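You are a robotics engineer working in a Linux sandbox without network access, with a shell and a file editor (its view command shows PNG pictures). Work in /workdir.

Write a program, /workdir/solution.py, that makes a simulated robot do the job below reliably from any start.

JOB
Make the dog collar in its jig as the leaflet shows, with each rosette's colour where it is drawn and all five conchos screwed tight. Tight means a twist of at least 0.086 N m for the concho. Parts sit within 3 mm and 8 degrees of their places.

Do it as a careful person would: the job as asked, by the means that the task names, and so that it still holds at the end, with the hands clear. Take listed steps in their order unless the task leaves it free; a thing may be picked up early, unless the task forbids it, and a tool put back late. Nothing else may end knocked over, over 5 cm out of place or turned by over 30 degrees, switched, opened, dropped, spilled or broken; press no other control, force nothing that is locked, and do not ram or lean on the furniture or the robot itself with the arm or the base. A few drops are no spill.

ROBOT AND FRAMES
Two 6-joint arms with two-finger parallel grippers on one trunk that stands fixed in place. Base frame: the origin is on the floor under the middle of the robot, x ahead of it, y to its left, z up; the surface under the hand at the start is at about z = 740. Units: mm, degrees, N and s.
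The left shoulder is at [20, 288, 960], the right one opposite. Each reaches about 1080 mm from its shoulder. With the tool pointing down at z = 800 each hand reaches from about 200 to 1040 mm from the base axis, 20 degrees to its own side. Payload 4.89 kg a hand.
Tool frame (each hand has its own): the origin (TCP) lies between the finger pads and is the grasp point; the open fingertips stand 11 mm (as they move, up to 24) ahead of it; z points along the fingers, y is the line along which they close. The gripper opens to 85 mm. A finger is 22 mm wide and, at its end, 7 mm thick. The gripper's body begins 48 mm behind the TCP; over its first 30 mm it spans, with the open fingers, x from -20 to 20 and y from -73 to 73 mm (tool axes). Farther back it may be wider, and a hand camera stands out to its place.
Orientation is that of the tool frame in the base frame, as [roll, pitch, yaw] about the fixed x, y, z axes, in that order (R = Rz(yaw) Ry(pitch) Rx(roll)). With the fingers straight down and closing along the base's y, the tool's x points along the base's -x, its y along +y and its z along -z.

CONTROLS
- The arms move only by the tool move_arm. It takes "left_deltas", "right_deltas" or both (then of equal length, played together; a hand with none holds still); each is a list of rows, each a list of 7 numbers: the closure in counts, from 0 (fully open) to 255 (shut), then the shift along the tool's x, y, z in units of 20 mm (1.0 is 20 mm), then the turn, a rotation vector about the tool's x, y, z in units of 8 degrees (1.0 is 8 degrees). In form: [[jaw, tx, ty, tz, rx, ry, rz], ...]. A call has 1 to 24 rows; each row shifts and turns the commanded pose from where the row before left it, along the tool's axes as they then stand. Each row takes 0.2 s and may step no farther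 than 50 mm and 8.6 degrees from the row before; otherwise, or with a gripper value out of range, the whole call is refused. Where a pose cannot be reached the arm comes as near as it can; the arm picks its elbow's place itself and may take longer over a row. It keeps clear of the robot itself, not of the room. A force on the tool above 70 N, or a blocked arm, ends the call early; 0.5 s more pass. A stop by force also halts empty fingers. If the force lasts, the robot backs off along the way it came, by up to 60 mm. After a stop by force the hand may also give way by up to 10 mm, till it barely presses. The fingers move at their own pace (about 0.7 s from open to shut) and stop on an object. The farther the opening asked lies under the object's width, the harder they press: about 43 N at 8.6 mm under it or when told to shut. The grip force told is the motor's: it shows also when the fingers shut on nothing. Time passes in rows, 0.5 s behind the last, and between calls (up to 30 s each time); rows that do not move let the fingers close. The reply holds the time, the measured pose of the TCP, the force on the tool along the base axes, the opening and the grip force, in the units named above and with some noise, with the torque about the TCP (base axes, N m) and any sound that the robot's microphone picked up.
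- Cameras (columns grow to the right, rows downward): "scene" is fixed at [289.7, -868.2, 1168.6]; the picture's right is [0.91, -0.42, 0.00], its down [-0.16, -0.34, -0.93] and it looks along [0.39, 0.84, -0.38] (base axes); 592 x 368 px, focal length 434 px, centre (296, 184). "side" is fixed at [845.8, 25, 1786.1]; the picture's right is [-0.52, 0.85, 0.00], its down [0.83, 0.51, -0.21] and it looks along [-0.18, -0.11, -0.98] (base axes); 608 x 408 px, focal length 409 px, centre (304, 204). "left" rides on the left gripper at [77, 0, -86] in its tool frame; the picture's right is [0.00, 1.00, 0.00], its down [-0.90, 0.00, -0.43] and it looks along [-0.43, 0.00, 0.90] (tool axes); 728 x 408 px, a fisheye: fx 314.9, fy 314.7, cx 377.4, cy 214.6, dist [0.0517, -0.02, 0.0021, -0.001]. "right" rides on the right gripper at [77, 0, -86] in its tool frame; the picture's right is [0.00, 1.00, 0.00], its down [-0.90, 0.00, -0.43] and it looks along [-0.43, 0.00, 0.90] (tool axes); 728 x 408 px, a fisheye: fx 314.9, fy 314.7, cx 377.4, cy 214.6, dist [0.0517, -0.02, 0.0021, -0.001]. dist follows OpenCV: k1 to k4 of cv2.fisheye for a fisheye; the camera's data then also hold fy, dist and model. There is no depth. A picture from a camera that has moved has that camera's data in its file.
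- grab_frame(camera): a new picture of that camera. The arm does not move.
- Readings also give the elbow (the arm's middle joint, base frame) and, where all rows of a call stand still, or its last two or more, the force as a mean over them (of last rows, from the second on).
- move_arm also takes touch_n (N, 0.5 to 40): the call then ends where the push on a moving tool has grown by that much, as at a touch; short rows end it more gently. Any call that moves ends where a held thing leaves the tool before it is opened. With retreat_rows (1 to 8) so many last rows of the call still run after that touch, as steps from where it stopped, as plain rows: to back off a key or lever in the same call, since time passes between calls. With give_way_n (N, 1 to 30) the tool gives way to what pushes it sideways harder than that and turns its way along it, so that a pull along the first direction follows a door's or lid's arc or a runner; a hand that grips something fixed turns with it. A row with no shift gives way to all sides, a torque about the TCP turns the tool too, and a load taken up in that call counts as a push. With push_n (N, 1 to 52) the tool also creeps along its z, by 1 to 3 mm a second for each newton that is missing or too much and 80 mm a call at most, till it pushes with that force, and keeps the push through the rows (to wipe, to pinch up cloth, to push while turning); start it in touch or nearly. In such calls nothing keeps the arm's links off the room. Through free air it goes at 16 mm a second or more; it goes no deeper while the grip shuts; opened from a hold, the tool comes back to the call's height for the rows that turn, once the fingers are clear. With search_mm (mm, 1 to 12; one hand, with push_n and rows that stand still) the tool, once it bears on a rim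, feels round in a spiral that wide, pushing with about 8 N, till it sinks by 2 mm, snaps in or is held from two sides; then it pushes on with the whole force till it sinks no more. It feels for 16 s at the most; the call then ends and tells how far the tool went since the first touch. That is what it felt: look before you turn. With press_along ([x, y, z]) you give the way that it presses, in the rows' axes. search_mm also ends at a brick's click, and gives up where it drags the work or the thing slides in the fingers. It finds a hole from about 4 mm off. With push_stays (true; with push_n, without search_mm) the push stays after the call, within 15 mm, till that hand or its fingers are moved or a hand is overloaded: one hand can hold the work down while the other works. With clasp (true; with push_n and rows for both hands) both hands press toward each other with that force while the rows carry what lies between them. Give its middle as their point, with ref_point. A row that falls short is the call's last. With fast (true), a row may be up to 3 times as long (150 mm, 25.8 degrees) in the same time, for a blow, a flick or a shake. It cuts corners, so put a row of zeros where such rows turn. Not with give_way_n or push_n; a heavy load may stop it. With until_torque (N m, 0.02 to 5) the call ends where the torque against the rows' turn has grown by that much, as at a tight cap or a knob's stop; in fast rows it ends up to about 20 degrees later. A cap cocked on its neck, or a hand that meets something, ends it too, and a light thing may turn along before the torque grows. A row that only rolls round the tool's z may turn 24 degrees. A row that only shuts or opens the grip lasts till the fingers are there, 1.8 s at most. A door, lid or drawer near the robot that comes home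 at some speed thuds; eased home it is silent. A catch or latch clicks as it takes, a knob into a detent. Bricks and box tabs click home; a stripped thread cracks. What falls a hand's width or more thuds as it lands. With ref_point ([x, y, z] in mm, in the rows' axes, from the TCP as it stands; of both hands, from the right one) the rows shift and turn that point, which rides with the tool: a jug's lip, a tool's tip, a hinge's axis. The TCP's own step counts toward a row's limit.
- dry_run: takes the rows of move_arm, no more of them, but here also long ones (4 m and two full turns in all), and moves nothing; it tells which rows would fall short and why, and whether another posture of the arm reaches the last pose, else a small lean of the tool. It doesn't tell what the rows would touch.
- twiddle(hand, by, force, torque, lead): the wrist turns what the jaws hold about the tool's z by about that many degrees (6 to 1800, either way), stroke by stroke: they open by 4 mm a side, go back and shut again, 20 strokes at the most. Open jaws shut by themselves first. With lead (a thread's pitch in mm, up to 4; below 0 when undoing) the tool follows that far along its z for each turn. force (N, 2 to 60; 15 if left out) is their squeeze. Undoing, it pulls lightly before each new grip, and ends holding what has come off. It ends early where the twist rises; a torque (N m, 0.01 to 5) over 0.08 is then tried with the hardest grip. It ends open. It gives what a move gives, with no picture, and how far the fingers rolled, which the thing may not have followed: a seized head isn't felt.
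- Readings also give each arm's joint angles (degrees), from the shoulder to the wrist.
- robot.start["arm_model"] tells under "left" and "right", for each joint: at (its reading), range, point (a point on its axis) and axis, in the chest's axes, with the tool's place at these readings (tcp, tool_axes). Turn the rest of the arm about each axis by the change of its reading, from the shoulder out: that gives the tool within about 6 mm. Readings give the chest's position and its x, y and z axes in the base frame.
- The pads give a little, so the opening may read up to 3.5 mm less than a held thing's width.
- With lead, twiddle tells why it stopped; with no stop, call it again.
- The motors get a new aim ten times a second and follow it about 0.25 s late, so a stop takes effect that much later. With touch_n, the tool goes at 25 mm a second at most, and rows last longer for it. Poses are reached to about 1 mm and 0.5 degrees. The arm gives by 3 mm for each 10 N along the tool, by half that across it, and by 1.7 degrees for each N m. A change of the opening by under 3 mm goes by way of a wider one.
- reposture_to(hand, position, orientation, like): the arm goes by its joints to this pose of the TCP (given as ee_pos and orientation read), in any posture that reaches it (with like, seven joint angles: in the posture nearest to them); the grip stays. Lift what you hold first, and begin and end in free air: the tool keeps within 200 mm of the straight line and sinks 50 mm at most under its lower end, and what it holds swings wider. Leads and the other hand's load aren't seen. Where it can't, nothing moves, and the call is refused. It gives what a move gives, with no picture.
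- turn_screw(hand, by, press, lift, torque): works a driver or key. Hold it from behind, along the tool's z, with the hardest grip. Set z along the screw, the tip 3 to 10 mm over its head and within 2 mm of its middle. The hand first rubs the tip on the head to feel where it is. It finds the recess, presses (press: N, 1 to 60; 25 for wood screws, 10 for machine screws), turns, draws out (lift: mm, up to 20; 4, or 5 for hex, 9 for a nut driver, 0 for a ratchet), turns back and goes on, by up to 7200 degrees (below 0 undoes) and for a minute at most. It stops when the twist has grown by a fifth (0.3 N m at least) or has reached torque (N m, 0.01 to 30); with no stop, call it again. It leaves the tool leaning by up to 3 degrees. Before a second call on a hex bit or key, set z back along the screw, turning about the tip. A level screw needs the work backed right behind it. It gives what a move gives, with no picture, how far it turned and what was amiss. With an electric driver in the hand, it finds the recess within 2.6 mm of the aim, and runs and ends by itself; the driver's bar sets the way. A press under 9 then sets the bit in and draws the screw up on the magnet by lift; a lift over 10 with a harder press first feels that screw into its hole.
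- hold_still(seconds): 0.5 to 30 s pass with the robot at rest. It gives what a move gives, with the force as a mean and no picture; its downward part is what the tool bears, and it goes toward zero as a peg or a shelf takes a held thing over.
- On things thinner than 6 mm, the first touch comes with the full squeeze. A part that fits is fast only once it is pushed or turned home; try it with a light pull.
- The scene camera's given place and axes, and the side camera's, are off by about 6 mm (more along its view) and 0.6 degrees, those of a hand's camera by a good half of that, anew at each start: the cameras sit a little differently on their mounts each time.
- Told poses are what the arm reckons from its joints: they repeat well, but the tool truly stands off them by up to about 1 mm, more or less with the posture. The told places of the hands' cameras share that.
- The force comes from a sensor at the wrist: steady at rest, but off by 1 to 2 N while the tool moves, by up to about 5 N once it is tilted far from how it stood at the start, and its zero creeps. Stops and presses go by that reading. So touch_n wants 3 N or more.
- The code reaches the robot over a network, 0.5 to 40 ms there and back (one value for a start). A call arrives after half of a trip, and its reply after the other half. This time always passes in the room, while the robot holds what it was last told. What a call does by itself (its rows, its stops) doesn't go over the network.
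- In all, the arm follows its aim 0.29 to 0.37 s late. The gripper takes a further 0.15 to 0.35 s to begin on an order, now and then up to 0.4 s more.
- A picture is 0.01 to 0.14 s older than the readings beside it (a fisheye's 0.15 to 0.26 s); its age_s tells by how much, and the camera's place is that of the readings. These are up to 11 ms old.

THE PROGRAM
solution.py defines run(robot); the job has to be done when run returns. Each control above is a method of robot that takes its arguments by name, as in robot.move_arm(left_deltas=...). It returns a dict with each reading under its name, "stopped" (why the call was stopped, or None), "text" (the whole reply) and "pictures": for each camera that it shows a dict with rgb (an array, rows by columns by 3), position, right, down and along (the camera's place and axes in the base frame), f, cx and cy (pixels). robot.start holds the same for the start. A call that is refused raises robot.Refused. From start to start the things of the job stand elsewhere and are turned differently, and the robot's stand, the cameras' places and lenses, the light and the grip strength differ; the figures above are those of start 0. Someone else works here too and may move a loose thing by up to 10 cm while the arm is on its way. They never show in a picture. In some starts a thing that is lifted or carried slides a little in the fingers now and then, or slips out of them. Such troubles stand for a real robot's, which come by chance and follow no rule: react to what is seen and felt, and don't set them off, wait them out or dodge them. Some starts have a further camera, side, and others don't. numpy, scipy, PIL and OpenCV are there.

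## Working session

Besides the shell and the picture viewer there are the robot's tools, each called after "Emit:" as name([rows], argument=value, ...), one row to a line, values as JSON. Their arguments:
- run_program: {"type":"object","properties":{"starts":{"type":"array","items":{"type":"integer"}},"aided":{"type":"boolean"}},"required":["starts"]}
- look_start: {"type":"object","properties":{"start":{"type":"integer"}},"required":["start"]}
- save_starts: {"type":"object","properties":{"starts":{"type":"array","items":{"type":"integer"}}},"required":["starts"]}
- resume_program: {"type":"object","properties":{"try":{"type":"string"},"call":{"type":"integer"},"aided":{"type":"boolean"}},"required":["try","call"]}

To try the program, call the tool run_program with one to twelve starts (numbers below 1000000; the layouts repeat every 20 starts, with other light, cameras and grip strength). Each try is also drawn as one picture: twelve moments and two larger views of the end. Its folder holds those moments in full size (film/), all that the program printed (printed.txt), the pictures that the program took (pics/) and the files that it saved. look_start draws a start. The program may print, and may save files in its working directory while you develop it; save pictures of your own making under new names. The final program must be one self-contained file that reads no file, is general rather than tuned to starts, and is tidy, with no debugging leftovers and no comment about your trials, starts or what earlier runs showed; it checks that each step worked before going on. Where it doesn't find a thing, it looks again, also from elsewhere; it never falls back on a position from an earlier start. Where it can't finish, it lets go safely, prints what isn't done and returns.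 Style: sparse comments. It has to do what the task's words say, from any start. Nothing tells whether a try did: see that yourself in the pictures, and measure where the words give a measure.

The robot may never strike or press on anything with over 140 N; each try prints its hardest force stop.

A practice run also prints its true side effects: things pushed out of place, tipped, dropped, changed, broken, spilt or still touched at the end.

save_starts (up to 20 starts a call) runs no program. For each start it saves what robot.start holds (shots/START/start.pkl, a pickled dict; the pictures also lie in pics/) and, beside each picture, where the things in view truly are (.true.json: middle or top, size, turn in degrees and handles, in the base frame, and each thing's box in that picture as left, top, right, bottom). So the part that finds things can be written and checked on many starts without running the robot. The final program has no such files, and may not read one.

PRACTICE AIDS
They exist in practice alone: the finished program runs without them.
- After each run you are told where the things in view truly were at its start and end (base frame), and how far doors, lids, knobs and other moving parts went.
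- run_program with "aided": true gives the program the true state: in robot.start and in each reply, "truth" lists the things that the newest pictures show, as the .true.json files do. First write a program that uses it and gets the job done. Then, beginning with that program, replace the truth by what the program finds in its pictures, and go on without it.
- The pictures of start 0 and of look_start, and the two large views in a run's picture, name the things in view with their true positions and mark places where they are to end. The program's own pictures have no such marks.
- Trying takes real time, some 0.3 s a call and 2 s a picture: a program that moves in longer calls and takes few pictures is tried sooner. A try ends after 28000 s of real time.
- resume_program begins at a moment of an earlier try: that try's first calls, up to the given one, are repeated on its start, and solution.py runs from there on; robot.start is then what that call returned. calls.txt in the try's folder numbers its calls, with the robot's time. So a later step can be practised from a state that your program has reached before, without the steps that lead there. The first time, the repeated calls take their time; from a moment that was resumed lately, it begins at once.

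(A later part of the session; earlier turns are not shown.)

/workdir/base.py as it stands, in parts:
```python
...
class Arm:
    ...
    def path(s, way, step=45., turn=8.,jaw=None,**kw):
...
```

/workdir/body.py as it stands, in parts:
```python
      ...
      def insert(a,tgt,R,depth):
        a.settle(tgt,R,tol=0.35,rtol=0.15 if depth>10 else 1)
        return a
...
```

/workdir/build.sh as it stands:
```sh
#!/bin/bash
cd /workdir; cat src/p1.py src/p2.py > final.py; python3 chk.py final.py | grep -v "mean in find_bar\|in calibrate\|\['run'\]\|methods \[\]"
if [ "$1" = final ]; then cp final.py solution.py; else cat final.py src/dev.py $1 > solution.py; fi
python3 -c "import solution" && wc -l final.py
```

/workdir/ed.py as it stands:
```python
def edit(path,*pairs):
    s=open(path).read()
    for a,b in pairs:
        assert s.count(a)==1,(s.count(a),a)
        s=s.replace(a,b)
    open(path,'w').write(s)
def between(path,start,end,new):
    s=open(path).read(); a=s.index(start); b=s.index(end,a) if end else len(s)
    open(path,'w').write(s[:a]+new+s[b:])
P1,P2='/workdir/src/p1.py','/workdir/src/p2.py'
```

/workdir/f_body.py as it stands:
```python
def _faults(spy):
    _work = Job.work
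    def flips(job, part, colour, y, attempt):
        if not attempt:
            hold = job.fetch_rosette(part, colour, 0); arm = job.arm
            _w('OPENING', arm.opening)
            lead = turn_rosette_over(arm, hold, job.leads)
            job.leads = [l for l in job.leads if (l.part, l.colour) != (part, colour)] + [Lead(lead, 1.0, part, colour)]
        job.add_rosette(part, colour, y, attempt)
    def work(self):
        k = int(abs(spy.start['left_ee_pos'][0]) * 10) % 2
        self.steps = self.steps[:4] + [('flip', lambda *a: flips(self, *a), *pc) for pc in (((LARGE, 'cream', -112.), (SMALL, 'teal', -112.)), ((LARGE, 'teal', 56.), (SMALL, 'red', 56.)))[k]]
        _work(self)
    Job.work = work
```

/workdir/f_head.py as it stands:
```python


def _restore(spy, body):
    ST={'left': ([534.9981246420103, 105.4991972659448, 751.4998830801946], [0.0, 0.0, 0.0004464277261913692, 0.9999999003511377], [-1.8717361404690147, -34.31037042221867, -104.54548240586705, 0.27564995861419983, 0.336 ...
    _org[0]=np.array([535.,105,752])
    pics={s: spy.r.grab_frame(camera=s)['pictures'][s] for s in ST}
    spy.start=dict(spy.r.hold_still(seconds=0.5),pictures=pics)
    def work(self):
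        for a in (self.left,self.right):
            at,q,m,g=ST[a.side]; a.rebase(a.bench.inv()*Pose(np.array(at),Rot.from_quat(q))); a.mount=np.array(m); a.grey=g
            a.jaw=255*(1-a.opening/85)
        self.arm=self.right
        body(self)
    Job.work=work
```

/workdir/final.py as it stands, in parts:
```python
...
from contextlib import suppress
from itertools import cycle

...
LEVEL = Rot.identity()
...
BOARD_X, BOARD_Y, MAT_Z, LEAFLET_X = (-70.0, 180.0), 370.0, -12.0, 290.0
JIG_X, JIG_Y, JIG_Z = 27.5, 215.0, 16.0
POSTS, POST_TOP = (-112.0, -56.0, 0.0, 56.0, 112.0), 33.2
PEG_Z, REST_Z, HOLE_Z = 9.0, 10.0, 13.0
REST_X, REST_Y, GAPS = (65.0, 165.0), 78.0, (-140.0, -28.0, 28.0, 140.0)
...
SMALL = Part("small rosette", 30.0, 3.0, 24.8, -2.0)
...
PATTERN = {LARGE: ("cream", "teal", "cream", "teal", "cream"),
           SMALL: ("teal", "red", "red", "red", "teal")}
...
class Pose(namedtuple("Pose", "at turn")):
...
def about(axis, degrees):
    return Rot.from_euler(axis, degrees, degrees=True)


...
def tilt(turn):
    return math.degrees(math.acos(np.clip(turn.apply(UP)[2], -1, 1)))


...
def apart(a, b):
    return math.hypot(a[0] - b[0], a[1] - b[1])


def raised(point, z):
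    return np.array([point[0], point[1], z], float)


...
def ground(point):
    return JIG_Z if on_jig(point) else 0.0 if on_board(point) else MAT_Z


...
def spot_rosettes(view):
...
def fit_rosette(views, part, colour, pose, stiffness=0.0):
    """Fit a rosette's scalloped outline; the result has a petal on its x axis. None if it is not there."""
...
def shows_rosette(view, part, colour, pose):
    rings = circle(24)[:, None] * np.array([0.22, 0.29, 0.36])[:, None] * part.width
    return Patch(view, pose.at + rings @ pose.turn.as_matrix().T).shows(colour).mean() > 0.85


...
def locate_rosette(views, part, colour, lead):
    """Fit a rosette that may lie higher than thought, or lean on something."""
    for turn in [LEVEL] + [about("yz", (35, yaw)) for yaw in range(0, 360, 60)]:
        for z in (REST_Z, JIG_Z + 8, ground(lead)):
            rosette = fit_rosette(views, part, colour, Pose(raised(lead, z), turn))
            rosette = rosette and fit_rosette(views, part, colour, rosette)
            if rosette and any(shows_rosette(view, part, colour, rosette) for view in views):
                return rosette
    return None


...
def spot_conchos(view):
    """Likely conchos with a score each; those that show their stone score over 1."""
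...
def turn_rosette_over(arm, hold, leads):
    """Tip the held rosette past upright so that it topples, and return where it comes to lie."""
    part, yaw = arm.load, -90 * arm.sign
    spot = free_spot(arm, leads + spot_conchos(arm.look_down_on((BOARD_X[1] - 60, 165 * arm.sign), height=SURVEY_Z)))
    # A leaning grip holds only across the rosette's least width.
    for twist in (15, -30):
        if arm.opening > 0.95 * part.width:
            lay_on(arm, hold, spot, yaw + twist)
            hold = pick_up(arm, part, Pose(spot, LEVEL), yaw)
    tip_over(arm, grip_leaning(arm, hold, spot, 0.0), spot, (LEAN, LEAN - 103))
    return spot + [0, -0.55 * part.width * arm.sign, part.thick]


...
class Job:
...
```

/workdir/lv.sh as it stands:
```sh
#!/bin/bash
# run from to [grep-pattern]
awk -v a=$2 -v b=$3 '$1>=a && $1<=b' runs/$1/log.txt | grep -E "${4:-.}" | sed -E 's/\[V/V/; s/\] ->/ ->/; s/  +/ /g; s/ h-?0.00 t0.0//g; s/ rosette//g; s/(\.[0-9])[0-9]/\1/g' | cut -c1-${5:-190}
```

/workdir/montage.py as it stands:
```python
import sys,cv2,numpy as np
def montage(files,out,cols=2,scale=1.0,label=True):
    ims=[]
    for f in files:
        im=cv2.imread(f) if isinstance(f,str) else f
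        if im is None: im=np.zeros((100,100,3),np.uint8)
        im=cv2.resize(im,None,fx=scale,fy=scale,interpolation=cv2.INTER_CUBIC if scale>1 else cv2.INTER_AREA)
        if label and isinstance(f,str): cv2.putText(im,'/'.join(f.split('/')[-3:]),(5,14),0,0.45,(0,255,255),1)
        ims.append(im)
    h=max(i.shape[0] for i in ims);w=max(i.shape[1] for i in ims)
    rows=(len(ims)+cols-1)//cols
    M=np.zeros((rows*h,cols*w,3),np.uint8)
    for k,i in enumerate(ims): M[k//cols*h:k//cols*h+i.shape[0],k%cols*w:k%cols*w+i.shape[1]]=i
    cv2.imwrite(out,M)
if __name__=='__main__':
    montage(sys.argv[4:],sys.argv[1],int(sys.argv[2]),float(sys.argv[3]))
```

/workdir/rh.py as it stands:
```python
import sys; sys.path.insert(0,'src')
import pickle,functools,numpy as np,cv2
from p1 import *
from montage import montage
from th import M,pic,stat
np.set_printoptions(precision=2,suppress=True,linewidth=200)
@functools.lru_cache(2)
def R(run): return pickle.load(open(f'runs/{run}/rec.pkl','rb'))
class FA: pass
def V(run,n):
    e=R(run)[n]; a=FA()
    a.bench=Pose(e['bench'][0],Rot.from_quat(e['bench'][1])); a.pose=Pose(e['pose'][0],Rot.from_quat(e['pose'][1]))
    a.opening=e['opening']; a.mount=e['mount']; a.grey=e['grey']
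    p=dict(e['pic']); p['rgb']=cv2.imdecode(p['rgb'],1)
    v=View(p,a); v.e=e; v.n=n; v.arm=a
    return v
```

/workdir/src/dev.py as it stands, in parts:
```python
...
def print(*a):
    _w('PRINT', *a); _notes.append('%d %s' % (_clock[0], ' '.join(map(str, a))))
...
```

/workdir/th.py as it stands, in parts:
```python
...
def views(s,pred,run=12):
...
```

Emit:
run_program(starts=[203,337,205,206,208,209], aided=true)

```text
start 203: the program ran to its end; ended at 535 s after 360 calls; force stops 0; side effects: none; picture: runs/041_start203/film.png
truly, at the start (base frame, mm): face strap middle [670.0, 105.0, 764.0], turned -90.0 degrees; inlay strip middle [730.0, 105.0, 763.0], turned -90.0 degrees; large rosette middle [700.0, 435.0, 763.0], turned -90.0 degrees; large rosette middle [625.0, -155.0, 763.0], turned -90.0 degrees; large rosette middle [555.0, 435.0, 763.0], turned -90.0 degrees; large rosette middle [625.0, -225.0, 763.0], turned -90.0 degrees; large rosette middle [625.0, 365.0, 763.0], turned -90.0 degrees; small rosette middle [555.0, -155.0, 762.0], turned -90.0 degrees; small rosette middle [555.0, 365.0, 762.0], turned -90.0 degrees; small rosette middle [700.0, -225.0, 762.0], turned -90.0 degrees; small rosette middle [625.0, 435.0, 762.0], turned -90.0 degrees; small rosette middle [555.0, -225.0, 762.0], turned -90.0 degrees; concho middle [486.0, 271.0, 745.0], turned -110.0 degrees; concho middle [494.0, 384.0, 745.0], turned 24.0 degrees; concho middle [791.0, 298.0, 745.0], turned -122.0 degrees; concho middle [830.0, -189.0, 745.0], turned 179.0 degrees
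truly, at the end (base frame, mm): face strap middle [585.0, 105.0, 770.0], turned -90.0 degrees; inlay strip middle [585.0, 105.0, 772.0], turned -90.0 degrees; large rosette middle [700.0, 435.0, 763.0], turned -90.0 degrees; large rosette middle [625.0, -155.0, 763.0], turned -90.0 degrees; large rosette middle [586.0, -8.0, 775.0], turned -148.0 degrees; large rosette middle [625.0, -225.0, 763.0], turned -90.0 degrees; large rosette middle [625.0, 365.0, 763.0], turned -90.0 degrees; small rosette middle [586.0, -7.0, 778.0], turned -89.0 degrees; small rosette middle [555.0, 365.0, 762.0], turned -90.0 degrees; small rosette middle [700.0, -225.0, 762.0], turned -90.0 degrees; small rosette middle [625.0, 435.0, 762.0], turned -90.0 degrees; small rosette middle [685.0, -86.0, 753.0], turned -28.0 degrees; concho middle [486.0, 271.0, 745.0], turned -110.0 degrees; concho middle [494.0, 384.0, 745.0], turned 24.0 degrees; concho middle [791.0, 298.0, 745.0], turned -122.0 degrees; concho middle [830.0, -189.0, 745.0], turned 179.0 degrees
442 flip: the small rosette is not in the fingers | 535 The collar is made.

start 337: the program ran to its end; ended at 599 s after 388 calls; force stops 0; side effects: none; picture: runs/041_start337/film.png
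truly, at the start (base frame, mm): face strap middle [520.0, 55.0, 764.0], turned -90.0 degrees; inlay strip middle [580.0, 55.0, 763.0], turned -90.0 degrees; large rosette middle [550.0, 385.0, 763.0], turned -90.0 degrees; large rosette middle [475.0, -205.0, 763.0], turned -90.0 degrees; large rosette middle [405.0, 385.0, 763.0], turned -90.0 degrees; large rosette middle [475.0, -275.0, 763.0], turned -90.0 degrees; large rosette middle [475.0, 315.0, 763.0], turned -90.0 degrees; small rosette middle [405.0, -205.0, 762.0], turned -90.0 degrees; small rosette middle [405.0, 315.0, 762.0], turned -90.0 degrees; small rosette middle [550.0, -275.0, 762.0], turned -90.0 degrees; small rosette middle [475.0, 385.0, 762.0], turned -90.0 degrees; small rosette middle [405.0, -275.0, 762.0], turned -90.0 degrees; concho middle [327.0, 397.0, 745.0], turned 20.0 degrees; concho middle [637.0, 27.0, 745.0], turned -135.0 degrees; concho middle [672.0, 171.0, 745.0], turned -141.0 degrees; concho middle [589.0, -128.0, 757.0], turned -172.0 degrees
truly, at the end (base frame, mm): face strap middle [436.0, 54.0, 770.0], turned -90.0 degrees; inlay strip middle [436.0, 55.0, 772.0], turned -90.0 degrees; large rosette middle [550.0, 385.0, 763.0], turned -90.0 degrees; large rosette middle [475.0, -205.0, 763.0], turned -90.0 degrees; large rosette middle [436.0, -57.0, 775.0], turned -121.0 degrees; large rosette middle [475.0, -275.0, 763.0], turned -90.0 degrees; large rosette middle [475.0, 315.0, 763.0], turned -90.0 degrees; small rosette middle [405.0, -205.0, 762.0], turned -90.0 degrees; small rosette middle [405.0, 315.0, 762.0], turned -90.0 degrees; small rosette middle [550.0, -275.0, 762.0], turned -90.0 degrees; small rosette middle [475.0, 385.0, 762.0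], turned -90.0 degrees; small rosette middle [436.0, -57.0, 778.0], turned -60.0 degrees; concho middle [327.0, 397.0, 745.0], turned 20.0 degrees; concho middle [637.0, 27.0, 745.0], turned -135.0 degrees; concho middle [672.0, 171.0, 745.0], turned -141.0 degrees; concho middle [589.0, -128.0, 757.0], turned -172.0 degrees
598 The collar is made.

start 205: the program ran to its end; ended at 627 s after 392 calls; force stops 0; side effects: none; picture: runs/041_start205/film.png
truly, at the start (base frame, mm): face strap middle [620.0, -45.0, 764.0], turned -90.0 degrees; inlay strip middle [680.0, -45.0, 763.0], turned -90.0 degrees; large rosette middle [650.0, 285.0, 763.0], turned -90.0 degrees; large rosette middle [575.0, -305.0, 763.0], turned -90.0 degrees; large rosette middle [505.0, 285.0, 763.0], turned -90.0 degrees; large rosette middle [575.0, -375.0, 763.0], turned -90.0 degrees; large rosette middle [575.0, 215.0, 763.0], turned -90.0 degrees; small rosette middle [505.0, -305.0, 762.0], turned -90.0 degrees; small rosette middle [505.0, 215.0, 762.0], turned -90.0 degrees; small rosette middle [650.0, -375.0, 762.0], turned -90.0 degrees; small rosette middle [575.0, 285.0, 762.0], turned -90.0 degrees; small rosette middle [505.0, -375.0, 762.0], turned -90.0 degrees; concho middle [484.0, 96.0, 757.0], turned -43.0 degrees; concho middle [490.0, -67.0, 757.0], turned -63.0 degrees; concho middle [577.0, -161.0, 757.0], turned -96.0 degrees; concho middle [749.0, -154.0, 745.0], turned -166.0 degrees
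truly, at the end (base frame, mm): face strap middle [535.0, -45.0, 770.0], turned -90.0 degrees; inlay strip middle [535.0, -45.0, 772.0], turned -90.0 degrees; large rosette middle [650.0, 285.0, 763.0], turned -90.0 degrees; large rosette middle [575.0, -305.0, 763.0], turned -90.0 degrees; large rosette middle [535.0, -157.0, 775.0], turned -58.0 degrees; large rosette middle [575.0, -375.0, 763.0], turned -90.0 degrees; large rosette middle [575.0, 215.0, 763.0], turned -90.0 degrees; small rosette middle [505.0, -305.0, 762.0], turned -90.0 degrees; small rosette middle [505.0, 215.0, 762.0], turned -90.0 degrees; small rosette middle [650.0, -375.0, 762.0], turned -90.0 degrees; small rosette middle [575.0, 285.0, 762.0], turned -90.0 degrees; small rosette middle [535.0, -158.0, 778.0], turned -58.0 degrees; concho middle [484.0, 96.0, 757.0], turned -43.0 degrees; concho middle [490.0, -67.0, 757.0], turned -63.0 degrees; concho middle [577.0, -161.0, 757.0], turned -96.0 degrees; concho middle [749.0, -154.0, 745.0], turned -166.0 degrees
626 The collar is made.

start 206: the program ran to its end; ended at 726 s after 476 calls; force stops 0; side effects: none; picture: runs/041_start206/film.png
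truly, at the start (base frame, mm): face strap middle [570.0, -45.0, 764.0], turned -90.0 degrees; inlay strip middle [630.0, -45.0, 763.0], turned -90.0 degrees; large rosette middle [600.0, 285.0, 763.0], turned -90.0 degrees; large rosette middle [525.0, -305.0, 763.0], turned -90.0 degrees; large rosette middle [455.0, 285.0, 763.0], turned -90.0 degrees; large rosette middle [525.0, -375.0, 763.0], turned -90.0 degrees; large rosette middle [525.0, 215.0, 763.0], turned -90.0 degrees; small rosette middle [455.0, -305.0, 762.0], turned -90.0 degrees; small rosette middle [455.0, 215.0, 762.0], turned -90.0 degrees; small rosette middle [600.0, -375.0, 762.0], turned -90.0 degrees; small rosette middle [525.0, 285.0, 762.0], turned -90.0 degrees; small rosette middle [455.0, -375.0, 762.0], turned -90.0 degrees; concho middle [396.0, 87.0, 745.0], turned -76.0 degrees; concho middle [388.0, -77.0, 745.0], turned 54.0 degrees; concho middle [645.0, 201.0, 757.0], turned -41.0 degrees; concho middle [567.0, -254.0, 757.0], turned 166.0 degrees
truly, at the end (base frame, mm): face strap middle [485.0, -45.0, 770.0], turned -90.0 degrees; inlay strip middle [485.0, -45.0, 772.0], turned -90.0 degrees; large rosette middle [600.0, 285.0, 763.0], turned -90.0 degrees; large rosette middle [525.0, -305.0, 763.0], turned -90.0 degrees; large rosette middle [570.0, 163.0, 754.0], turned 70.0 degrees; large rosette middle [525.0, -375.0, 763.0], turned -90.0 degrees; large rosette middle [485.0, -157.0, 775.0], turned -89.0 degrees; small rosette middle [496.0, -174.0, 778.0], turned -41.0 degrees; small rosette middle [455.0, 215.0, 762.0], turned -90.0 degrees; small rosette middle [600.0, -375.0, 762.0], turned -90.0 degrees; small rosette middle [525.0, 285.0, 762.0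], turned -90.0 degrees; small rosette middle [485.0, -157.0, 780.0], turned -90.0 degrees; concho middle [396.0, 87.0, 745.0], turned -76.0 degrees; concho middle [388.0, -77.0, 745.0], turned 54.0 degrees; concho middle [645.0, 201.0, 757.0], turned -41.0 degrees; concho middle [567.0, -254.0, 757.0], turned 166.0 degrees
364 flip: it slipped out | 622 flip: it slipped out | 725 The collar is made.

start 208: the program ran to its end; ended at 621 s after 379 calls; force stops 0; side effects: none; picture: runs/041_start208/film.png
truly, at the start (base frame, mm): face strap middle [620.0, 155.0, 764.0], turned -90.0 degrees; inlay strip middle [680.0, 155.0, 763.0], turned -90.0 degrees; large rosette middle [650.0, 485.0, 763.0], turned -90.0 degrees; large rosette middle [575.0, -105.0, 763.0], turned -90.0 degrees; large rosette middle [505.0, 485.0, 763.0], turned -90.0 degrees; large rosette middle [575.0, -175.0, 763.0], turned -90.0 degrees; large rosette middle [575.0, 415.0, 763.0], turned -90.0 degrees; small rosette middle [505.0, -105.0, 762.0], turned -90.0 degrees; small rosette middle [505.0, 415.0, 762.0], turned -90.0 degrees; small rosette middle [650.0, -175.0, 762.0], turned -90.0 degrees; small rosette middle [575.0, 485.0, 762.0], turned -90.0 degrees; small rosette middle [505.0, -175.0, 762.0], turned -90.0 degrees; concho middle [569.0, 542.0, 745.0], turned -171.0 degrees; concho middle [428.0, 192.0, 745.0], turned 14.0 degrees; concho middle [707.0, 490.0, 757.0], turned 32.0 degrees; concho middle [620.0, -94.0, 757.0], turned 86.0 degrees
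truly, at the end (base frame, mm): face strap middle [535.0, 155.0, 770.0], turned -90.0 degrees; inlay strip middle [535.0, 155.0, 772.0], turned -90.0 degrees; large rosette middle [650.0, 485.0, 763.0], turned -90.0 degrees; large rosette middle [575.0, -105.0, 763.0], turned -90.0 degrees; large rosette middle [536.0, 43.0, 775.0], turned -59.0 degrees; large rosette middle [575.0, -175.0, 763.0], turned -90.0 degrees; large rosette middle [575.0, 415.0, 763.0], turned -90.0 degrees; small rosette middle [505.0, -105.0, 762.0], turned -90.0 degrees; small rosette middle [505.0, 415.0, 762.0], turned -90.0 degrees; small rosette middle [650.0, -175.0, 762.0], turned -90.0 degrees; small rosette middle [575.0, 485.0, 762.0], turned -90.0 degrees; small rosette middle [535.0, 43.0, 778.0], turned -120.0 degrees; concho middle [569.0, 542.0, 745.0], turned -171.0 degrees; concho middle [428.0, 192.0, 745.0], turned 14.0 degrees; concho middle [707.0, 490.0, 757.0], turned 32.0 degrees; concho middle [620.0, -94.0, 757.0], turned 86.0 degrees
620 The collar is made.

start 209: the program ran to its end; ended at 594 s after 390 calls; force stops 0; side effects: none; picture: runs/041_start209/film.png
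truly, at the start (base frame, mm): face strap middle [520.0, 105.0, 764.0], turned -90.0 degrees; inlay strip middle [580.0, 105.0, 763.0], turned -90.0 degrees; large rosette middle [550.0, 435.0, 763.0], turned -90.0 degrees; large rosette middle [475.0, -155.0, 763.0], turned -90.0 degrees; large rosette middle [405.0, 435.0, 763.0], turned -90.0 degrees; large rosette middle [475.0, -225.0, 763.0], turned -90.0 degrees; large rosette middle [475.0, 365.0, 763.0], turned -90.0 degrees; small rosette middle [405.0, -155.0, 762.0], turned -90.0 degrees; small rosette middle [405.0, 365.0, 762.0], turned -90.0 degrees; small rosette middle [550.0, -225.0, 762.0], turned -90.0 degrees; small rosette middle [475.0, 435.0, 762.0], turned -90.0 degrees; small rosette middle [405.0, -225.0, 762.0], turned -90.0 degrees; concho middle [489.0, 306.0, 757.0], turned -33.0 degrees; concho middle [343.0, 419.0, 745.0], turned -21.0 degrees; concho middle [466.0, 519.0, 745.0], turned -112.0 degrees; concho middle [389.0, 109.0, 757.0], turned -176.0 degrees
truly, at the end (base frame, mm): face strap middle [435.0, 105.0, 770.0], turned -90.0 degrees; inlay strip middle [435.0, 105.0, 772.0], turned -90.0 degrees; large rosette middle [550.0, 435.0, 763.0], turned -90.0 degrees; large rosette middle [475.0, -155.0, 763.0], turned -90.0 degrees; large rosette middle [531.0, 295.0, 754.0], turned 97.0 degrees; large rosette middle [475.0, -225.0, 763.0], turned -90.0 degrees; large rosette middle [436.0, -7.0, 775.0], turned -93.0 degrees; small rosette middle [435.0, -7.0, 778.0], turned -120.0 degrees; small rosette middle [405.0, 365.0, 762.0], turned -90.0 degrees; small rosette middle [550.0, -225.0, 762.0], turned -90.0 degrees; small rosette middle [475.0, 435.0, 762.0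], turned -90.0 degrees; small rosette middle [405.0, -225.0, 762.0], turned -90.0 degrees; concho middle [483.0, 307.0, 757.0], turned -34.0 degrees; concho middle [343.0, 419.0, 745.0], turned -21.0 degrees; concho middle [466.0, 519.0, 745.0], turned -112.0 degrees; concho middle [389.0, 109.0, 757.0], turned -176.0 degrees
320 flip: the fingers found no room beside the large rosette | 593 The collar is made.
```

```bash
cd /workdir && for s in 203 337 205 206 208 209; do echo == $s; grep -E "PRINT|OPENING|turn_rosette_over|shows_grooves|closed|SLIP|put_aside" runs/041_start$s/log.txt | awk '$1>230' | sed -E 's/\[(left|right) P\(.*\) \[.*\]\]/\1/; s/P\(\[[^)]*\)//g; s/ rosette//; s/  +/ /g' | cut -c1-110 | awk '/closed/{printf "c%s ",$3;next}{print}'; done
```

```text
== 203
c36.9  255.0 OPENING 36.9
c36.9  291.8 turn_rosette_over left -> [ 95. 168. 3.5]
c39.6  309.3 shows_grooves [[V39 V40] large ] -> False
c36.9 c36.9  359.8 turn_rosette_over left -> [ 95. 168. 3.5]
c39.6  377.5 shows_grooves [[V42 V43] large ] -> True
c27.6  422.1 OPENING 27.6
 442.1 PRINT flip: the small is not in the fingers
c27.6  535.4 PRINT The collar is made.
== 337
c36.8  264.3 OPENING 36.8
c36.8  300.2 turn_rosette_over left -> [ 95. 168. 3.5]
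c39.6  317.6 shows_grooves [[V39 V40] large ] -> False
c36.8 c36.8  368.8 turn_rosette_over left -> [ 95. 168. 3.5]
c39.6  386.4 shows_grooves [[V42 V43] large ] -> True
c27.6  431.3 OPENING 27.6
c27.6  468.0 turn_rosette_over right -> [ 95. -123.5 3. ]
c29.5  485.4 shows_grooves [[V49 V50] small ] -> False
c29.5 c27.6 c27.6  554.2 turn_rosette_over right -> [ 95. -123.5 3. ]
c29.5  572.0 shows_grooves [[V52 V53] small ] -> True
 598.6 PRINT The collar is made.
== 205
c36.8  255.8 OPENING 36.8
c36.8  294.4 turn_rosette_over left -> [ 95. 168. 3.5]
c39.7  312.3 shows_grooves [[V37 V38] large ] -> False
c39.7 c36.8 c36.8  382.8 turn_rosette_over left -> [ 95. 168. 3.5]
c39.7  400.7 shows_grooves [[V40 V41] large ] -> True
c27.5  454.5 OPENING 27.5
c27.5  491.9 turn_rosette_over right -> [ 95. -173.5 3. ]
c29.6  510.0 shows_grooves [[V47 V48] small ] -> False
c29.6 c27.5 c27.5  580.5 turn_rosette_over right -> [ 95. -173.5 3. ]
c29.6  599.1 shows_grooves [[V50 V51] small ] -> True
 626.5 PRINT The collar is made.
== 206
c36.7  249.9 OPENING 36.7
c36.7  287.1 turn_rosette_over left -> [ 95. 168. 3.5]
c39.6  305.0 shows_grooves [[V38 V39] large ] -> False
c39.6 c39.6 c38.1  364.8 SLIP 15 [ 95.3 174.3 59.1] 27.3 ['add_rosette', 'fetch_rosette', 'turn_rosette_over', 'tip_over', 'move
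 364.8 PRINT flip: it slipped out
c36.7 c27.5  475.0 OPENING 27.5
c27.5  512.6 turn_rosette_over right -> [ 95. -123.5 3. ]
c29.7  530.6 shows_grooves [[V57 V58] small ] -> False
c29.7 c27.5 c27.5  599.5 turn_rosette_over right -> [ 95. -123.5 3. ]
c29.7  617.4 shows_grooves [[V60 V61] small ] -> True
 622.6 SLIP 2 [ 0.6 -111.5 63.7] 18.5 ['place_rosette', 'thread', 'settle', 'move', 'follow', 'send']
 622.6 PRINT flip: it slipped out
c27.5  725.8 PRINT The collar is made.
== 208
c36.8  265.4 OPENING 36.8
c36.8  302.5 turn_rosette_over left -> [ 95. 168. 3.5]
c39.6  321.5 shows_grooves [[V38 V39] large ] -> False
c39.6 c37.2 c36.8  393.7 turn_rosette_over left -> [ 95. 168. 3.5]
c39.6  412.7 shows_grooves [[V41 V42] large ] -> True
c27.6  459.2 OPENING 27.6
c27.6  498.4 turn_rosette_over right -> [ 95. -123.5 3. ]
c29.6  516.8 shows_grooves [[V48 V49] small ] -> False
c27.6 c27.6  571.2 turn_rosette_over right -> [ 95. -123.5 3. ]
c29.6  589.4 shows_grooves [[V51 V52] small ] -> True
 620.9 PRINT The collar is made.
== 209
c36.8  247.6 OPENING 36.8
c36.8  283.7 turn_rosette_over left -> [ 95. 168. 3.5]
c39.7  301.2 shows_grooves [[V37 V38] large ] -> False
 320.0 PRINT flip: the fingers found no room beside the large
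c36.8 c27.5  437.7 OPENING 27.5
c27.5  473.4 turn_rosette_over right -> [ 95. -173.5 3. ]
c29.6  491.1 shows_grooves [[V58 V59] small ] -> False
c27.5 c27.5  543.0 turn_rosette_over right -> [ 95. -173.5 3. ]
c29.6  560.5 shows_grooves [[V61 V62] small ] -> True
 593.8 PRINT The collar is made.
```

```bash
cd /workdir && ./lv.sh 041_start206 612 730 | cut -c1-230 | head -50; echo; ./lv.sh 041_start206 305 366 "lower|closed|TRUTH|pick_up" | head -40
```

```text
 615.1 lower False 21.6 P([92.0, -129.5, 22.6] h-21.8 t0.1) 40.5
 617.4 closed 29.7
 617.4 pick_up [right small P([92.0, -129.2, 0.0] h0.7 t0.0) -21.7 0.0 -> P([0.2, 0.0, 23.8] h-22.5 t0.1)
 617.4 pick_rosette [right V60 small P([92.0, -129.2, 1.0] h0.7 t1.7) 0 -> P([0.2, 0.0, 23.8] h-22.5 t0.1)
 617.4 shows_grooves [V60 V61] small P([92.0, -129.2, 1.0] h0.7 t1.7) -> True
 620.0 TRUTH small[71,-141,46] y-59 t0
 620.0 find_post V62 [ 0. -112. 33.2] 4.5 -> [ -0.2 -112.3 33.2]
 620.0 fit_rosette [V62] small teal P([70.7, -141.1, 46.6] h0.2 t0.0) 3.0 -> P([70.4, -141.0, 46.6] h1.3 t0.4)
 622.6 TEXT 395 ['stopped in row 1 (right hand): the held thing left the tool; the commanded pose is now the measured one']
 622.6 SLIP 2 [ 0.6 -111.5 63.7] 18.5 ['place_rosette', 'thread', 'settle', 'move', 'follow', 'send']
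 622.6 PRINT flip: it slipped out
 624.7 > add_rosette [. small teal -112.0 1]
 629.3 TRUTH small[11,-129,26] y-39 t22
 629.3 find_post V63 [ 0. -112. 33.2] 5 -> [ -0.3 -112.6 33.2]
 629.3 fit_rosette [V63] small teal P([-0.3, -112.6, 26.3]) 3.0 -> None
 629.3_seated [right small teal -112.0 -> False
 663.8 leads [L([-31.0, -331.0] 1.0 st) L([114.0, -331.0] 1.0 sr) L([-32.0, 261.0] 1.0 sr) L([38.0, 329.0] 1.0 sr) L([38.0, -262.0] 1.0 lt) L([38.0, -332.0] 1.0 lt) L([78.0, 202.0] 1.0 lc) L
 677.7 locate_rosette [V72 V73] small teal [ 16.9 -115.6 10. ] -> None
 684.0 locate_rosette [V74 V75] small teal [ 17.1 -145.1 10. ] -> None
 691.1 locate_rosette [V76 V77] small teal [ -31.1 -330.6 10. ] -> P([-29.9, -330.2, 10.2] h-0.0 t2.4)
 691.1 TEXT 451 ['every row is in reach']
 696.0 lower True 30.6 P([-30.2, -329.5, 30.9] h22.1 t0.1) 40.0
 698.3 closed 27.5
 698.3 pick_up [right small P([-29.9, -330.2, 9.0] h-0.0 t0.0) 22.4 0.0 -> P([-0.0, -0.0, 21.9] h22.2 t0.1)
 698.3 pick_rosette [right V76 small P([-29.9, -330.2, 10.2] h-0.0 t2.4) 0 -> P([-0.0, -0.0, 21.9] h22.2 t0.1)
 701.7 TRUTH small[71,-82,49] y-90 t1
 701.7 find_post V78 [ 0. -112. 33.2] 4.5 -> [ -0.2 -112.3 33.2]
 701.7 fit_rosette [V78] small teal P([70.7, -82.5, 48.5] h-0.0 t0.0) 3.0 -> P([70.9, -82.0, 48.5] h-0.9 t1.1)
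 705.5 settle [-0. -0.1 0.2] 0.1
 707.6 lower False 49.9 P([-0.0, -112.5, 51.6] h23.2 t0.0) 27.5
 708.9 thread [right P([-0.1, 0.1, 21.9] h23.1 t0.1) P([-0.2, -112.3, 33.2]) 5.2 2.5 -> True
 714.5 TRUTH small[11,-129,26] y-41 t0 small[0,-112,28] y-90 t8
 714.5 find_post V79 [ 0. -112. 33.2] 5 -> [ 0. -112. 33.2]
 714.5 fit_rosette [V79] small teal P([0.0, -112.0, 26.3]) 3.0 -> P([0.1, -112.2, 26.3] h-0.0 t0.0)
 718.5 lower True 59.2 P([-0.1, -112.3, 58.6] h-0.1 t0.3) 0.0
 719.3_seated [right small teal -112.0 -> True
 719.3 add_rosette [. small teal -112.0 1 -> None
 725.8 PRINT The collar is made.

 305.0 closed 39.6
 305.0 pick_up [left large P([94.6, 175.3, 0.0] h6.8 t0.0) -15.6 0.0 -> P([-0.2, -0.0, 22.8] h-22.4 t0.0)
 308.0 TRUTH large[196,165,164] y172 t180
 316.0 lower False 19.5 P([95.3, 189.6, 22.9] h-74.8 t0.2) 39.6
 323.5 lower True 20.5 P([95.2, 190.3, 21.3] h-90.2 t0.1) 49.3
 326.2 closed 39.6
 326.2 pick_up [left large P([95.0, 190.0, 0.0]) -90 -> P([0.1, -0.0, 22.9] h-90.2 t0.0)
 332.5 lower False 19.5 P([95.1, 189.7, 23.3] h-119.9 t0.1) 37.2
 341.0 lower True 20.5 P([95.0, 190.2, 21.1] h-89.9 t0.2) 50.4
 344.0 closed 39.6
 344.0 pick_up [left large P([95.0, 190.0, 0.0]) -90 -> P([-0.2, -0.0, 23.1] h-90.0 t0.0)
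 350.0 lower False 19.5 P([95.0, 190.6, 22.8] h-90.0 t0.1) 39.6
 358.4 lower False 21.8 P([95.2, 194.3, 23.8] h-90.1 t34.9) 49.5
 362.3 closed 38.1
```

```bash
cd /workdir && ./lv.sh 041_start209 299 345 | head -30; echo; ./lv.sh 041_start203 418 470 | head -30
```

```text
 301.2 closed 39.7
 301.2 pick_up [left large P([94.8, 174.7, 0.0] h7.4 t0.0) -15.0 0.0 -> P([0.0, 0.0, 23.0] h-22.3 t0.1)
 301.2 pick_rosette [left V37 large P([94.8, 174.7, 2.5] h7.4 t0.1) 0 -> P([0.0, 0.0, 23.0] h-22.3 t0.1)
 301.2 shows_grooves [V37 V38] large P([94.8, 174.7, 2.5] h7.4 t0.1) -> False
 304.2 TRUTH large[197,165,164] y172 t180
 312.3 lower False 19.5 P([95.0, 189.5, 23.0] h-75.1 t0.2) 39.7
 314.8 TEXT 207 ['every row is in reach']
 320.0 lower False 20.5 P([95.1, 190.0, 23.5] h-89.8 t0.2) 50.4
 320.0 PRINT flip: the fingers found no room beside the large
 322.6 > add_rosette [. large cream -112.0 1]
 328.7 TRUTH large[96,190,2] y97 t180 conch[48,202,5] y-34 t0
 328.7 find_post V40 [ 0. -112. 33.2] 5 -> [ 0.1 -112.3 33.2]
 328.7 fit_rosette [V40] large cream P([0.1, -112.3, 23.0]) 3.0 -> None
 328.7_seated [left large cream -112.0 -> False

 419.7 lower True 30.6 P([-30.4, -330.8, 30.6] h22.3 t0.1) 40.8
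 422.1 closed 27.6
 422.1 pick_up [right small P([-30.5, -330.1, 9.0] h-0.1 t0.0) 22.3 0.0 -> P([-0.1, 0.0, 21.5] h22.4 t0.1)
 422.1 pick_rosette [right V46 small P([-30.5, -330.1, 10.3] h-0.1 t1.6) 0 -> P([-0.1, 0.0, 21.5] h22.4 t0.1)
 422.1 OPENING 27.6
 425.9 TRUTH small[198,-165,164] y-113 t2
 433.1 lower False 20.6 P([95.0, -190.3, 33.1] h89.8 t0.1) 27.6
 439.9 lower False 22.6 P([94.8, -194.1, 34.6] h89.8 t34.9) 37.6
 442.1 PRINT flip: the small is not in the fingers
 444.4 > add_rosette [. small teal -112.0 1]
 450.9 TRUTH small[100,-191,1] y-28 t0
 450.9 find_post V49 [ 0. -112. 33.2] 5 -> [ 0.6 -112.5 33.2]
 450.9 fit_rosette [V49] small teal P([0.6, -112.5, 26.3]) 3.0 -> None
 450.9_seated [right small teal -112.0 -> False
```

```bash
cd /workdir && cat > /tmp/a.py <<'EOF'
import sys; sys.path.insert(0,'/workdir')
from rh import *
run='041_start206'
for a,b,lead in ((72,73,[16.9,-115.6,10]),(74,75,[17.1,-145.1,10])):
    vs=[V(run,a),V(run,b)]
    L=[l for l in spot_rosettes(vs[0]) if l.part is SMALL and l.colour=='teal']
    print([(l.at,l.score) for l in L])
    for l in L:
        r=locate_rosette(vs,SMALL,'teal',l.at); print(r and (r.at,tilt(r.turn)))
ims=[V(run,72).rgb,V(run,73).rgb]
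run='041_start203'
for n in (47,48):
    v=V(run,n); print(n,v.e['by'],v.eye,[(l.at.round(),round(l.score,2)) for l in spot_conchos(v)])
    ims.append(v.rgb)
im=np.vstack([np.hstack(ims[:2]),np.hstack(ims[2:])]).clip(0,255).astype(np.uint8)
cv2.imwrite('/workdir/v/a.png',im[...,::-1])
EOF
python3 /tmp/a.py
```

```text
[(array([   8.73, -130.86,   10.  ]), 1.0), (array([ -23.27, -324.86,   10.  ]), 0.5131407976150513)]
(array([  10.57, -129.23,   25.2 ]), 23.079018494655156)
(array([ -29.91, -330.04,    9.57]), 1.6558811532864983)
[(array([ -30.86, -330.16,   10.  ]), 1.0), (array([   8.14, -127.16,   10.  ]), 1.0)]
(array([ -29.55, -330.12,    9.69]), 2.4098900503718332)
(array([  10.59, -129.18,   25.78]), 22.197795673085864)
47 ['<lambda>', 'flips', 'fetch_rosette', 'look_aslant'] [-102.04 -331.74  156.25] [(array([ -20., -254.,    9.]), 1.15), (array([ -22., -323.,    9.]), 1.14), (array([ -27., -271.,    9.]), 1.13)]
48 ['flips', 'g', 'turn_rosette_over', 'look_down_on'] [ 127.19 -164.2   265.54] [(array([ 245., -290.,   -3.]), 0.08), (array([ 244., -295.,   -3.]), 1.89), (array([154., -84.,   9.]), 0.03)]
```

View /workdir/v/a.png

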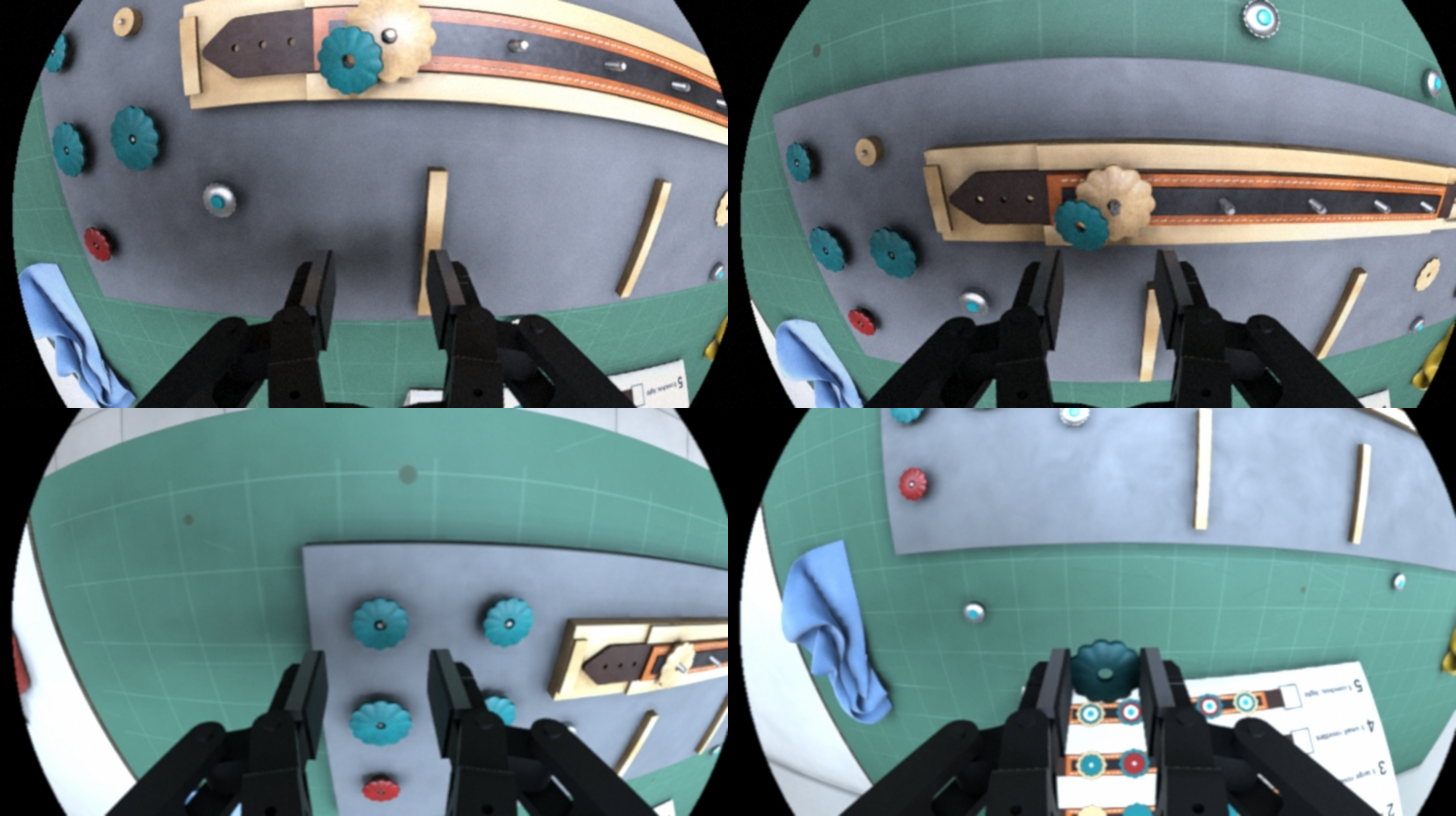

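```bash
cd /workdir && cat > /tmp/e.py <<'EOF'
from ed import *
edit(P1,
('from itertools import cycle','from itertools import cycle, product'),
('''    for turn in [LEVEL] + [about("yz", (35, yaw)) for yaw in range(0, 360, 60)]:
        for z in (REST_Z, JIG_Z + 8, ground(lead)):
            rosette = fit_rosette(views, part, colour, Pose(raised(lead, z), turn))
            rosette = rosette and fit_rosette(views, part, colour, rosette)
            if rosette and any(shows_rosette(view, part, colour, rosette) for view in views):
                return rosette
''','''    guesses = [lead] + [near.at for near in spot_rosettes(views[0])
                        if (near.part, near.colour) == (part, colour) and apart(near.at, lead) < 25]
    turns = [LEVEL] + [about("yz", (35, yaw)) for yaw in range(0, 360, 60)]
    for guess, turn, z in product(guesses, turns, (REST_Z, JIG_Z + 8, ground(lead))):
        rosette = fit_rosette(views, part, colour, Pose(raised(guess, z), turn))
        rosette = rosette and fit_rosette(views, part, colour, rosette)
        if rosette and any(shows_rosette(view, part, colour, rosette) for view in views):
            return rosette
'''))
edit(P2,
('(BOARD_X[1] - 60, 165 * arm.sign)','(REST_X[0], 165 * arm.sign)'),
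('for twist in (15, -30):','for twist in (15, -30, 15, -30):'))
EOF
python3 /tmp/e.py
cp f_body.py f_flip.py
cat f_head.py > f_con.py; cat >> f_con.py <<'EOF'
def _faults(spy):
    _work = Job.work
    def body(job):
        for part, cs in PATTERN.items():
            for y, c in zip(POSTS, cs): job.mounted[c].append(y)
        job.mounted['silver'] = [-112., -56., 0., 112.]
        job.steps = [('concho', job.add_concho)]
        _work(job)
    _restore(spy, body)
EOF
./build.sh f_con.py
```

```text
unused local profiles in fit_strip
unused local widened in find_post_row
unused local rings in shows_grooves
1341 final.py
```

Emit:
resume_program(try="035_start339", call=1004, aided=true)

```text
start 339: the program ran to its end; ended at 1911 s after 316 calls; force stops 0; side effects: none; picture: runs/042_start339/film.png
truly, at the start (base frame, mm): face strap middle [620.0, 105.0, 764.0], turned -90.0 degrees; inlay strip middle [680.0, 105.0, 763.0], turned -90.0 degrees; large rosette middle [650.0, 435.0, 763.0], turned -90.0 degrees; large rosette middle [575.0, -155.0, 763.0], turned -90.0 degrees; large rosette middle [505.0, 435.0, 763.0], turned -90.0 degrees; large rosette middle [575.0, -225.0, 763.0], turned -90.0 degrees; large rosette middle [575.0, 365.0, 763.0], turned -90.0 degrees; small rosette middle [505.0, -155.0, 762.0], turned -90.0 degrees; small rosette middle [505.0, 365.0, 762.0], turned -90.0 degrees; small rosette middle [650.0, -225.0, 762.0], turned -90.0 degrees; small rosette middle [575.0, 435.0, 762.0], turned -90.0 degrees; small rosette middle [505.0, -225.0, 762.0], turned -90.0 degrees; concho middle [424.0, 63.0, 745.0], turned -102.0 degrees; concho middle [757.0, 345.0, 745.0], turned -175.0 degrees;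 concho middle [744.0, 30.0, 745.0], turned 171.0 degrees; concho middle [489.0, -308.0, 745.0], turned 105.0 degrees
truly, at the end (base frame, mm): face strap middle [536.0, 105.0, 770.0], turned -90.0 degrees; inlay strip middle [535.0, 105.0, 772.0], turned -90.0 degrees; large rosette middle [535.0, 217.0, 775.0], turned -90.0 degrees; large rosette middle [535.0, 161.0, 775.0], turned -90.0 degrees; large rosette middle [535.0, -7.0, 775.0], turned -91.0 degrees; large rosette middle [535.0, 49.0, 775.0], turned -91.0 degrees; large rosette middle [536.0, 105.0, 775.0], turned -90.0 degrees; small rosette middle [535.0, 217.0, 778.0], turned -90.0 degrees; small rosette middle [536.0, 105.0, 778.0], turned 58.0 degrees; small rosette middle [536.0, 49.0, 778.0], turned -92.0 degrees; small rosette middle [535.0, 161.0, 778.0], turned -90.0 degrees; small rosette middle [535.0, -7.0, 778.0], turned -92.0 degrees; concho middle [535.0, 105.0, 785.0], turned -115.0 degrees; concho middle [535.0, 217.0, 785.0], turned 175.0 degrees; concho middle [535.0, -7.0, 785.0], turned 159.0 degrees; concho middle [535.0, 161.0, 785.0], turned -84.0 degrees
1748 concho: the concho is not in the fingers | 1910 The collar is made.
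```

```bash
cd /workdir && ./lv.sh 042_start339 0 9999 "PRINT|fit_concho|closed|right_concho|TRUTH|lower|leads|SLIP" 170 | head -70
```

```text
1439.8 TRUTH face [1,0,18] y-90 t0 inlay[0,0,20] y-90 t0 large[0,112,23] y-90 t0 large[1,56,23] y-90 t0 large[0,-112,23] y-91 t0 large[0,-56,23] y-91 t0 large[1,0,23] y-9
1472.3 leads [L([102.0, -175.0] 0.2 cs)]
1491.5 fit_concho [V8 V9 V10] [ 102.3 -175.4 8.6] -> P([102.0, -175.1, 4.7] h-180.0 t0.0)
1496.8 lower True 26.3 P([102.6, -175.0, 25.7] h-0.1 t0.1) 31.4
1499.2 closed 21.8
1507.1 lower False 21.1 P([95.4, -188.7, 25.4] h89.9 t0.2) 21.8
1516.1 lower False 23.0 P([94.6, -201.5, 25.8] h90.0 t34.8) 31.4
1519.4 closed 21.8
1523.8 SLIP 24 [ 95.1 -169.2 53.8] 10.7 ['fetch_concho', 'right_concho', 'tip_over', 'lower', 'follow', 'send']
1523.8 lower False 14.0 P([94.9, -169.5, 54.3] h90.0 t54.9) 10.7
1526.4 right_concho [right V8 P([102.0, -175.1, 4.7] h-180.0 t0.0) [ 95. -190. 0.] -> None
1533.0 TRUTH conch[93,-205,5] y-41 t180
1541.2 fit_concho [V11 V12 V13] [ 95. -190. 8.6] -> None
1597.2 leads [L([1.0, -74.0] 1.3 cs) L([92.0, -206.0] 0.2 cs) L([-22.0, -143.0] 0.0 cs)]
1616.3 fit_concho [V28 V29 V30] [ 0.8 -74. 24.6] -> None
1628.6 fit_concho [V31 V32 V33] [ -22.4 -142.5 24.6] -> None
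1641.3 fit_concho [V34 V35 V36] [ 92.4 -206.3 8.6] -> P([92.7, -205.7, 4.7] h-180.0 t0.0)
1646.6 lower True 26.3 P([93.3, -205.5, 26.0] h0.0 t0.1) 31.4
1649.2 closed 21.8
1657.1 lower False 21.1 P([95.7, -189.0, 26.3] h89.9 t0.1) 21.8
1665.8 lower False 23.0 P([94.8, -200.7, 25.8] h90.0 t34.8) 31.4
1669.7 closed 21.8
1681.2 lower False 12.7 P([95.5, -171.1, 23.1] h90.2 t54.7) 21.8
1683.8 right_concho [right V34 P([92.7, -205.7, 4.7] h-180.0 t0.0) [ 95. -190. 0.] -> None
1690.0 TRUTH conch[99,-191,10] y-3 t88
1698.2 fit_concho [V37 V38 V39] [ 95. -190. 8.6] -> P([98.0, -193.1, 11.2] h-90.0 t90.0)
1706.0 lower True 30.3 P([97.6, -191.4, 30.8] h90.0 t0.1) 31.4
1708.5 closed 20.4
1722.8 lower False 14.6 P([95.1, -175.3, 24.2] h89.9 t50.1) 20.4
1725.3 right_concho [right V37 P([98.0, -193.1, 11.2] h-90.0 t90.0) [ 95. -190. 0.] -> None
1732.2 TRUTH conch[95,-186,5] y-67 t0
1740.4 fit_concho [V40 V41 V42] [ 95. -190. 8.6] -> P([95.9, -186.7, 4.8])
1745.8 lower True 25.6 P([95.3, -186.6, 25.7] h0.0 t0.1) 31.4
1748.3 PRINT concho: the concho is not in the fingers
1755.5 TRUTH conch[96,-191,5] y-70 t0
1763.7 fit_concho [V43 V44 V45] [ 0. 56. 36.4] -> None
1799.6 leads [L([96.0, -193.0] 1.7 cs)]
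1818.6 fit_concho [V54 V55 V56] [ 95.7 -193.2 8.6] -> P([96.3, -192.2, 4.8])
1824.0 lower True 25.6 P([96.6, -191.3, 26.2] h-0.1 t0.1) 31.4
1826.6 closed 20.4
1830.1 TRUTH conch[76,56,48] y-69 t0
1840.4 lower False 53.3 P([0.9, 55.9, 56.2] h-0.1 t0.2) 20.4
1903.1 TRUTH conch[0,56,33] y-84 t0
1910.9 PRINT The collar is made.
```

```bash
cd /workdir && ./build.sh final && awk 'length>120' solution.py | wc -l && grep -n "def turn_rosette_over" -A 14 solution.py && grep -n "open(\|pickle\|truth" solution.py; cp solution.py cand_043.py; python3 - <<'EOF'
import sys; sys.path.insert(0,'/workdir')
from rh import *
run='041_start206'
for a,b,lead in ((72,73,[16.9,-115.6,10]),(74,75,[17.1,-145.1,10]),(76,77,[-31.1,-330.6,10])):
    r=locate_rosette([V(run,a),V(run,b)],SMALL,'teal',np.array(lead)); print(r and (r.at,tilt(r.turn)))
EOF
```

```text
unused local profiles in fit_strip
unused local widened in find_post_row
unused local rings in shows_grooves
1341 final.py
0
1026:def turn_rosette_over(arm, hold, leads):
1027-    """Tip the held rosette past upright so that it topples, and return where it comes to lie."""
1028-    part, yaw = arm.load, -90 * arm.sign
1029-    spot = free_spot(arm, leads + spot_conchos(arm.look_down_on((REST_X[0], 165 * arm.sign), height=SURVEY_Z)))
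1030-    # A leaning grip holds only across the rosette's least width.
1031-    for twist in (15, -30, 15, -30):
1032-        if arm.opening > 0.95 * part.width:
1033-            lay_on(arm, hold, spot, yaw + twist)
1034-            hold = pick_up(arm, part, Pose(spot, LEVEL), yaw)
1035-    tip_over(arm, grip_leaning(arm, hold, spot, 0.0), spot, (LEAN, LEAN - 103))
1036-    return spot + [0, -0.55 * part.width * arm.sign, part.thick]
1037-
1038-
1039-def pick_rosette(arm, view, part, rosette, choice):
1040-    """Grip a rosette. Its pose in the tool frame, or None if the grip is only good for putting it aside."""
(array([  10.57, -129.23,   25.2 ]), 23.079018494655156)
(array([  10.59, -129.18,   25.78]), 22.197795673085864)
(array([ -29.84, -330.22,   10.03]), 1.9958050500794666)
```

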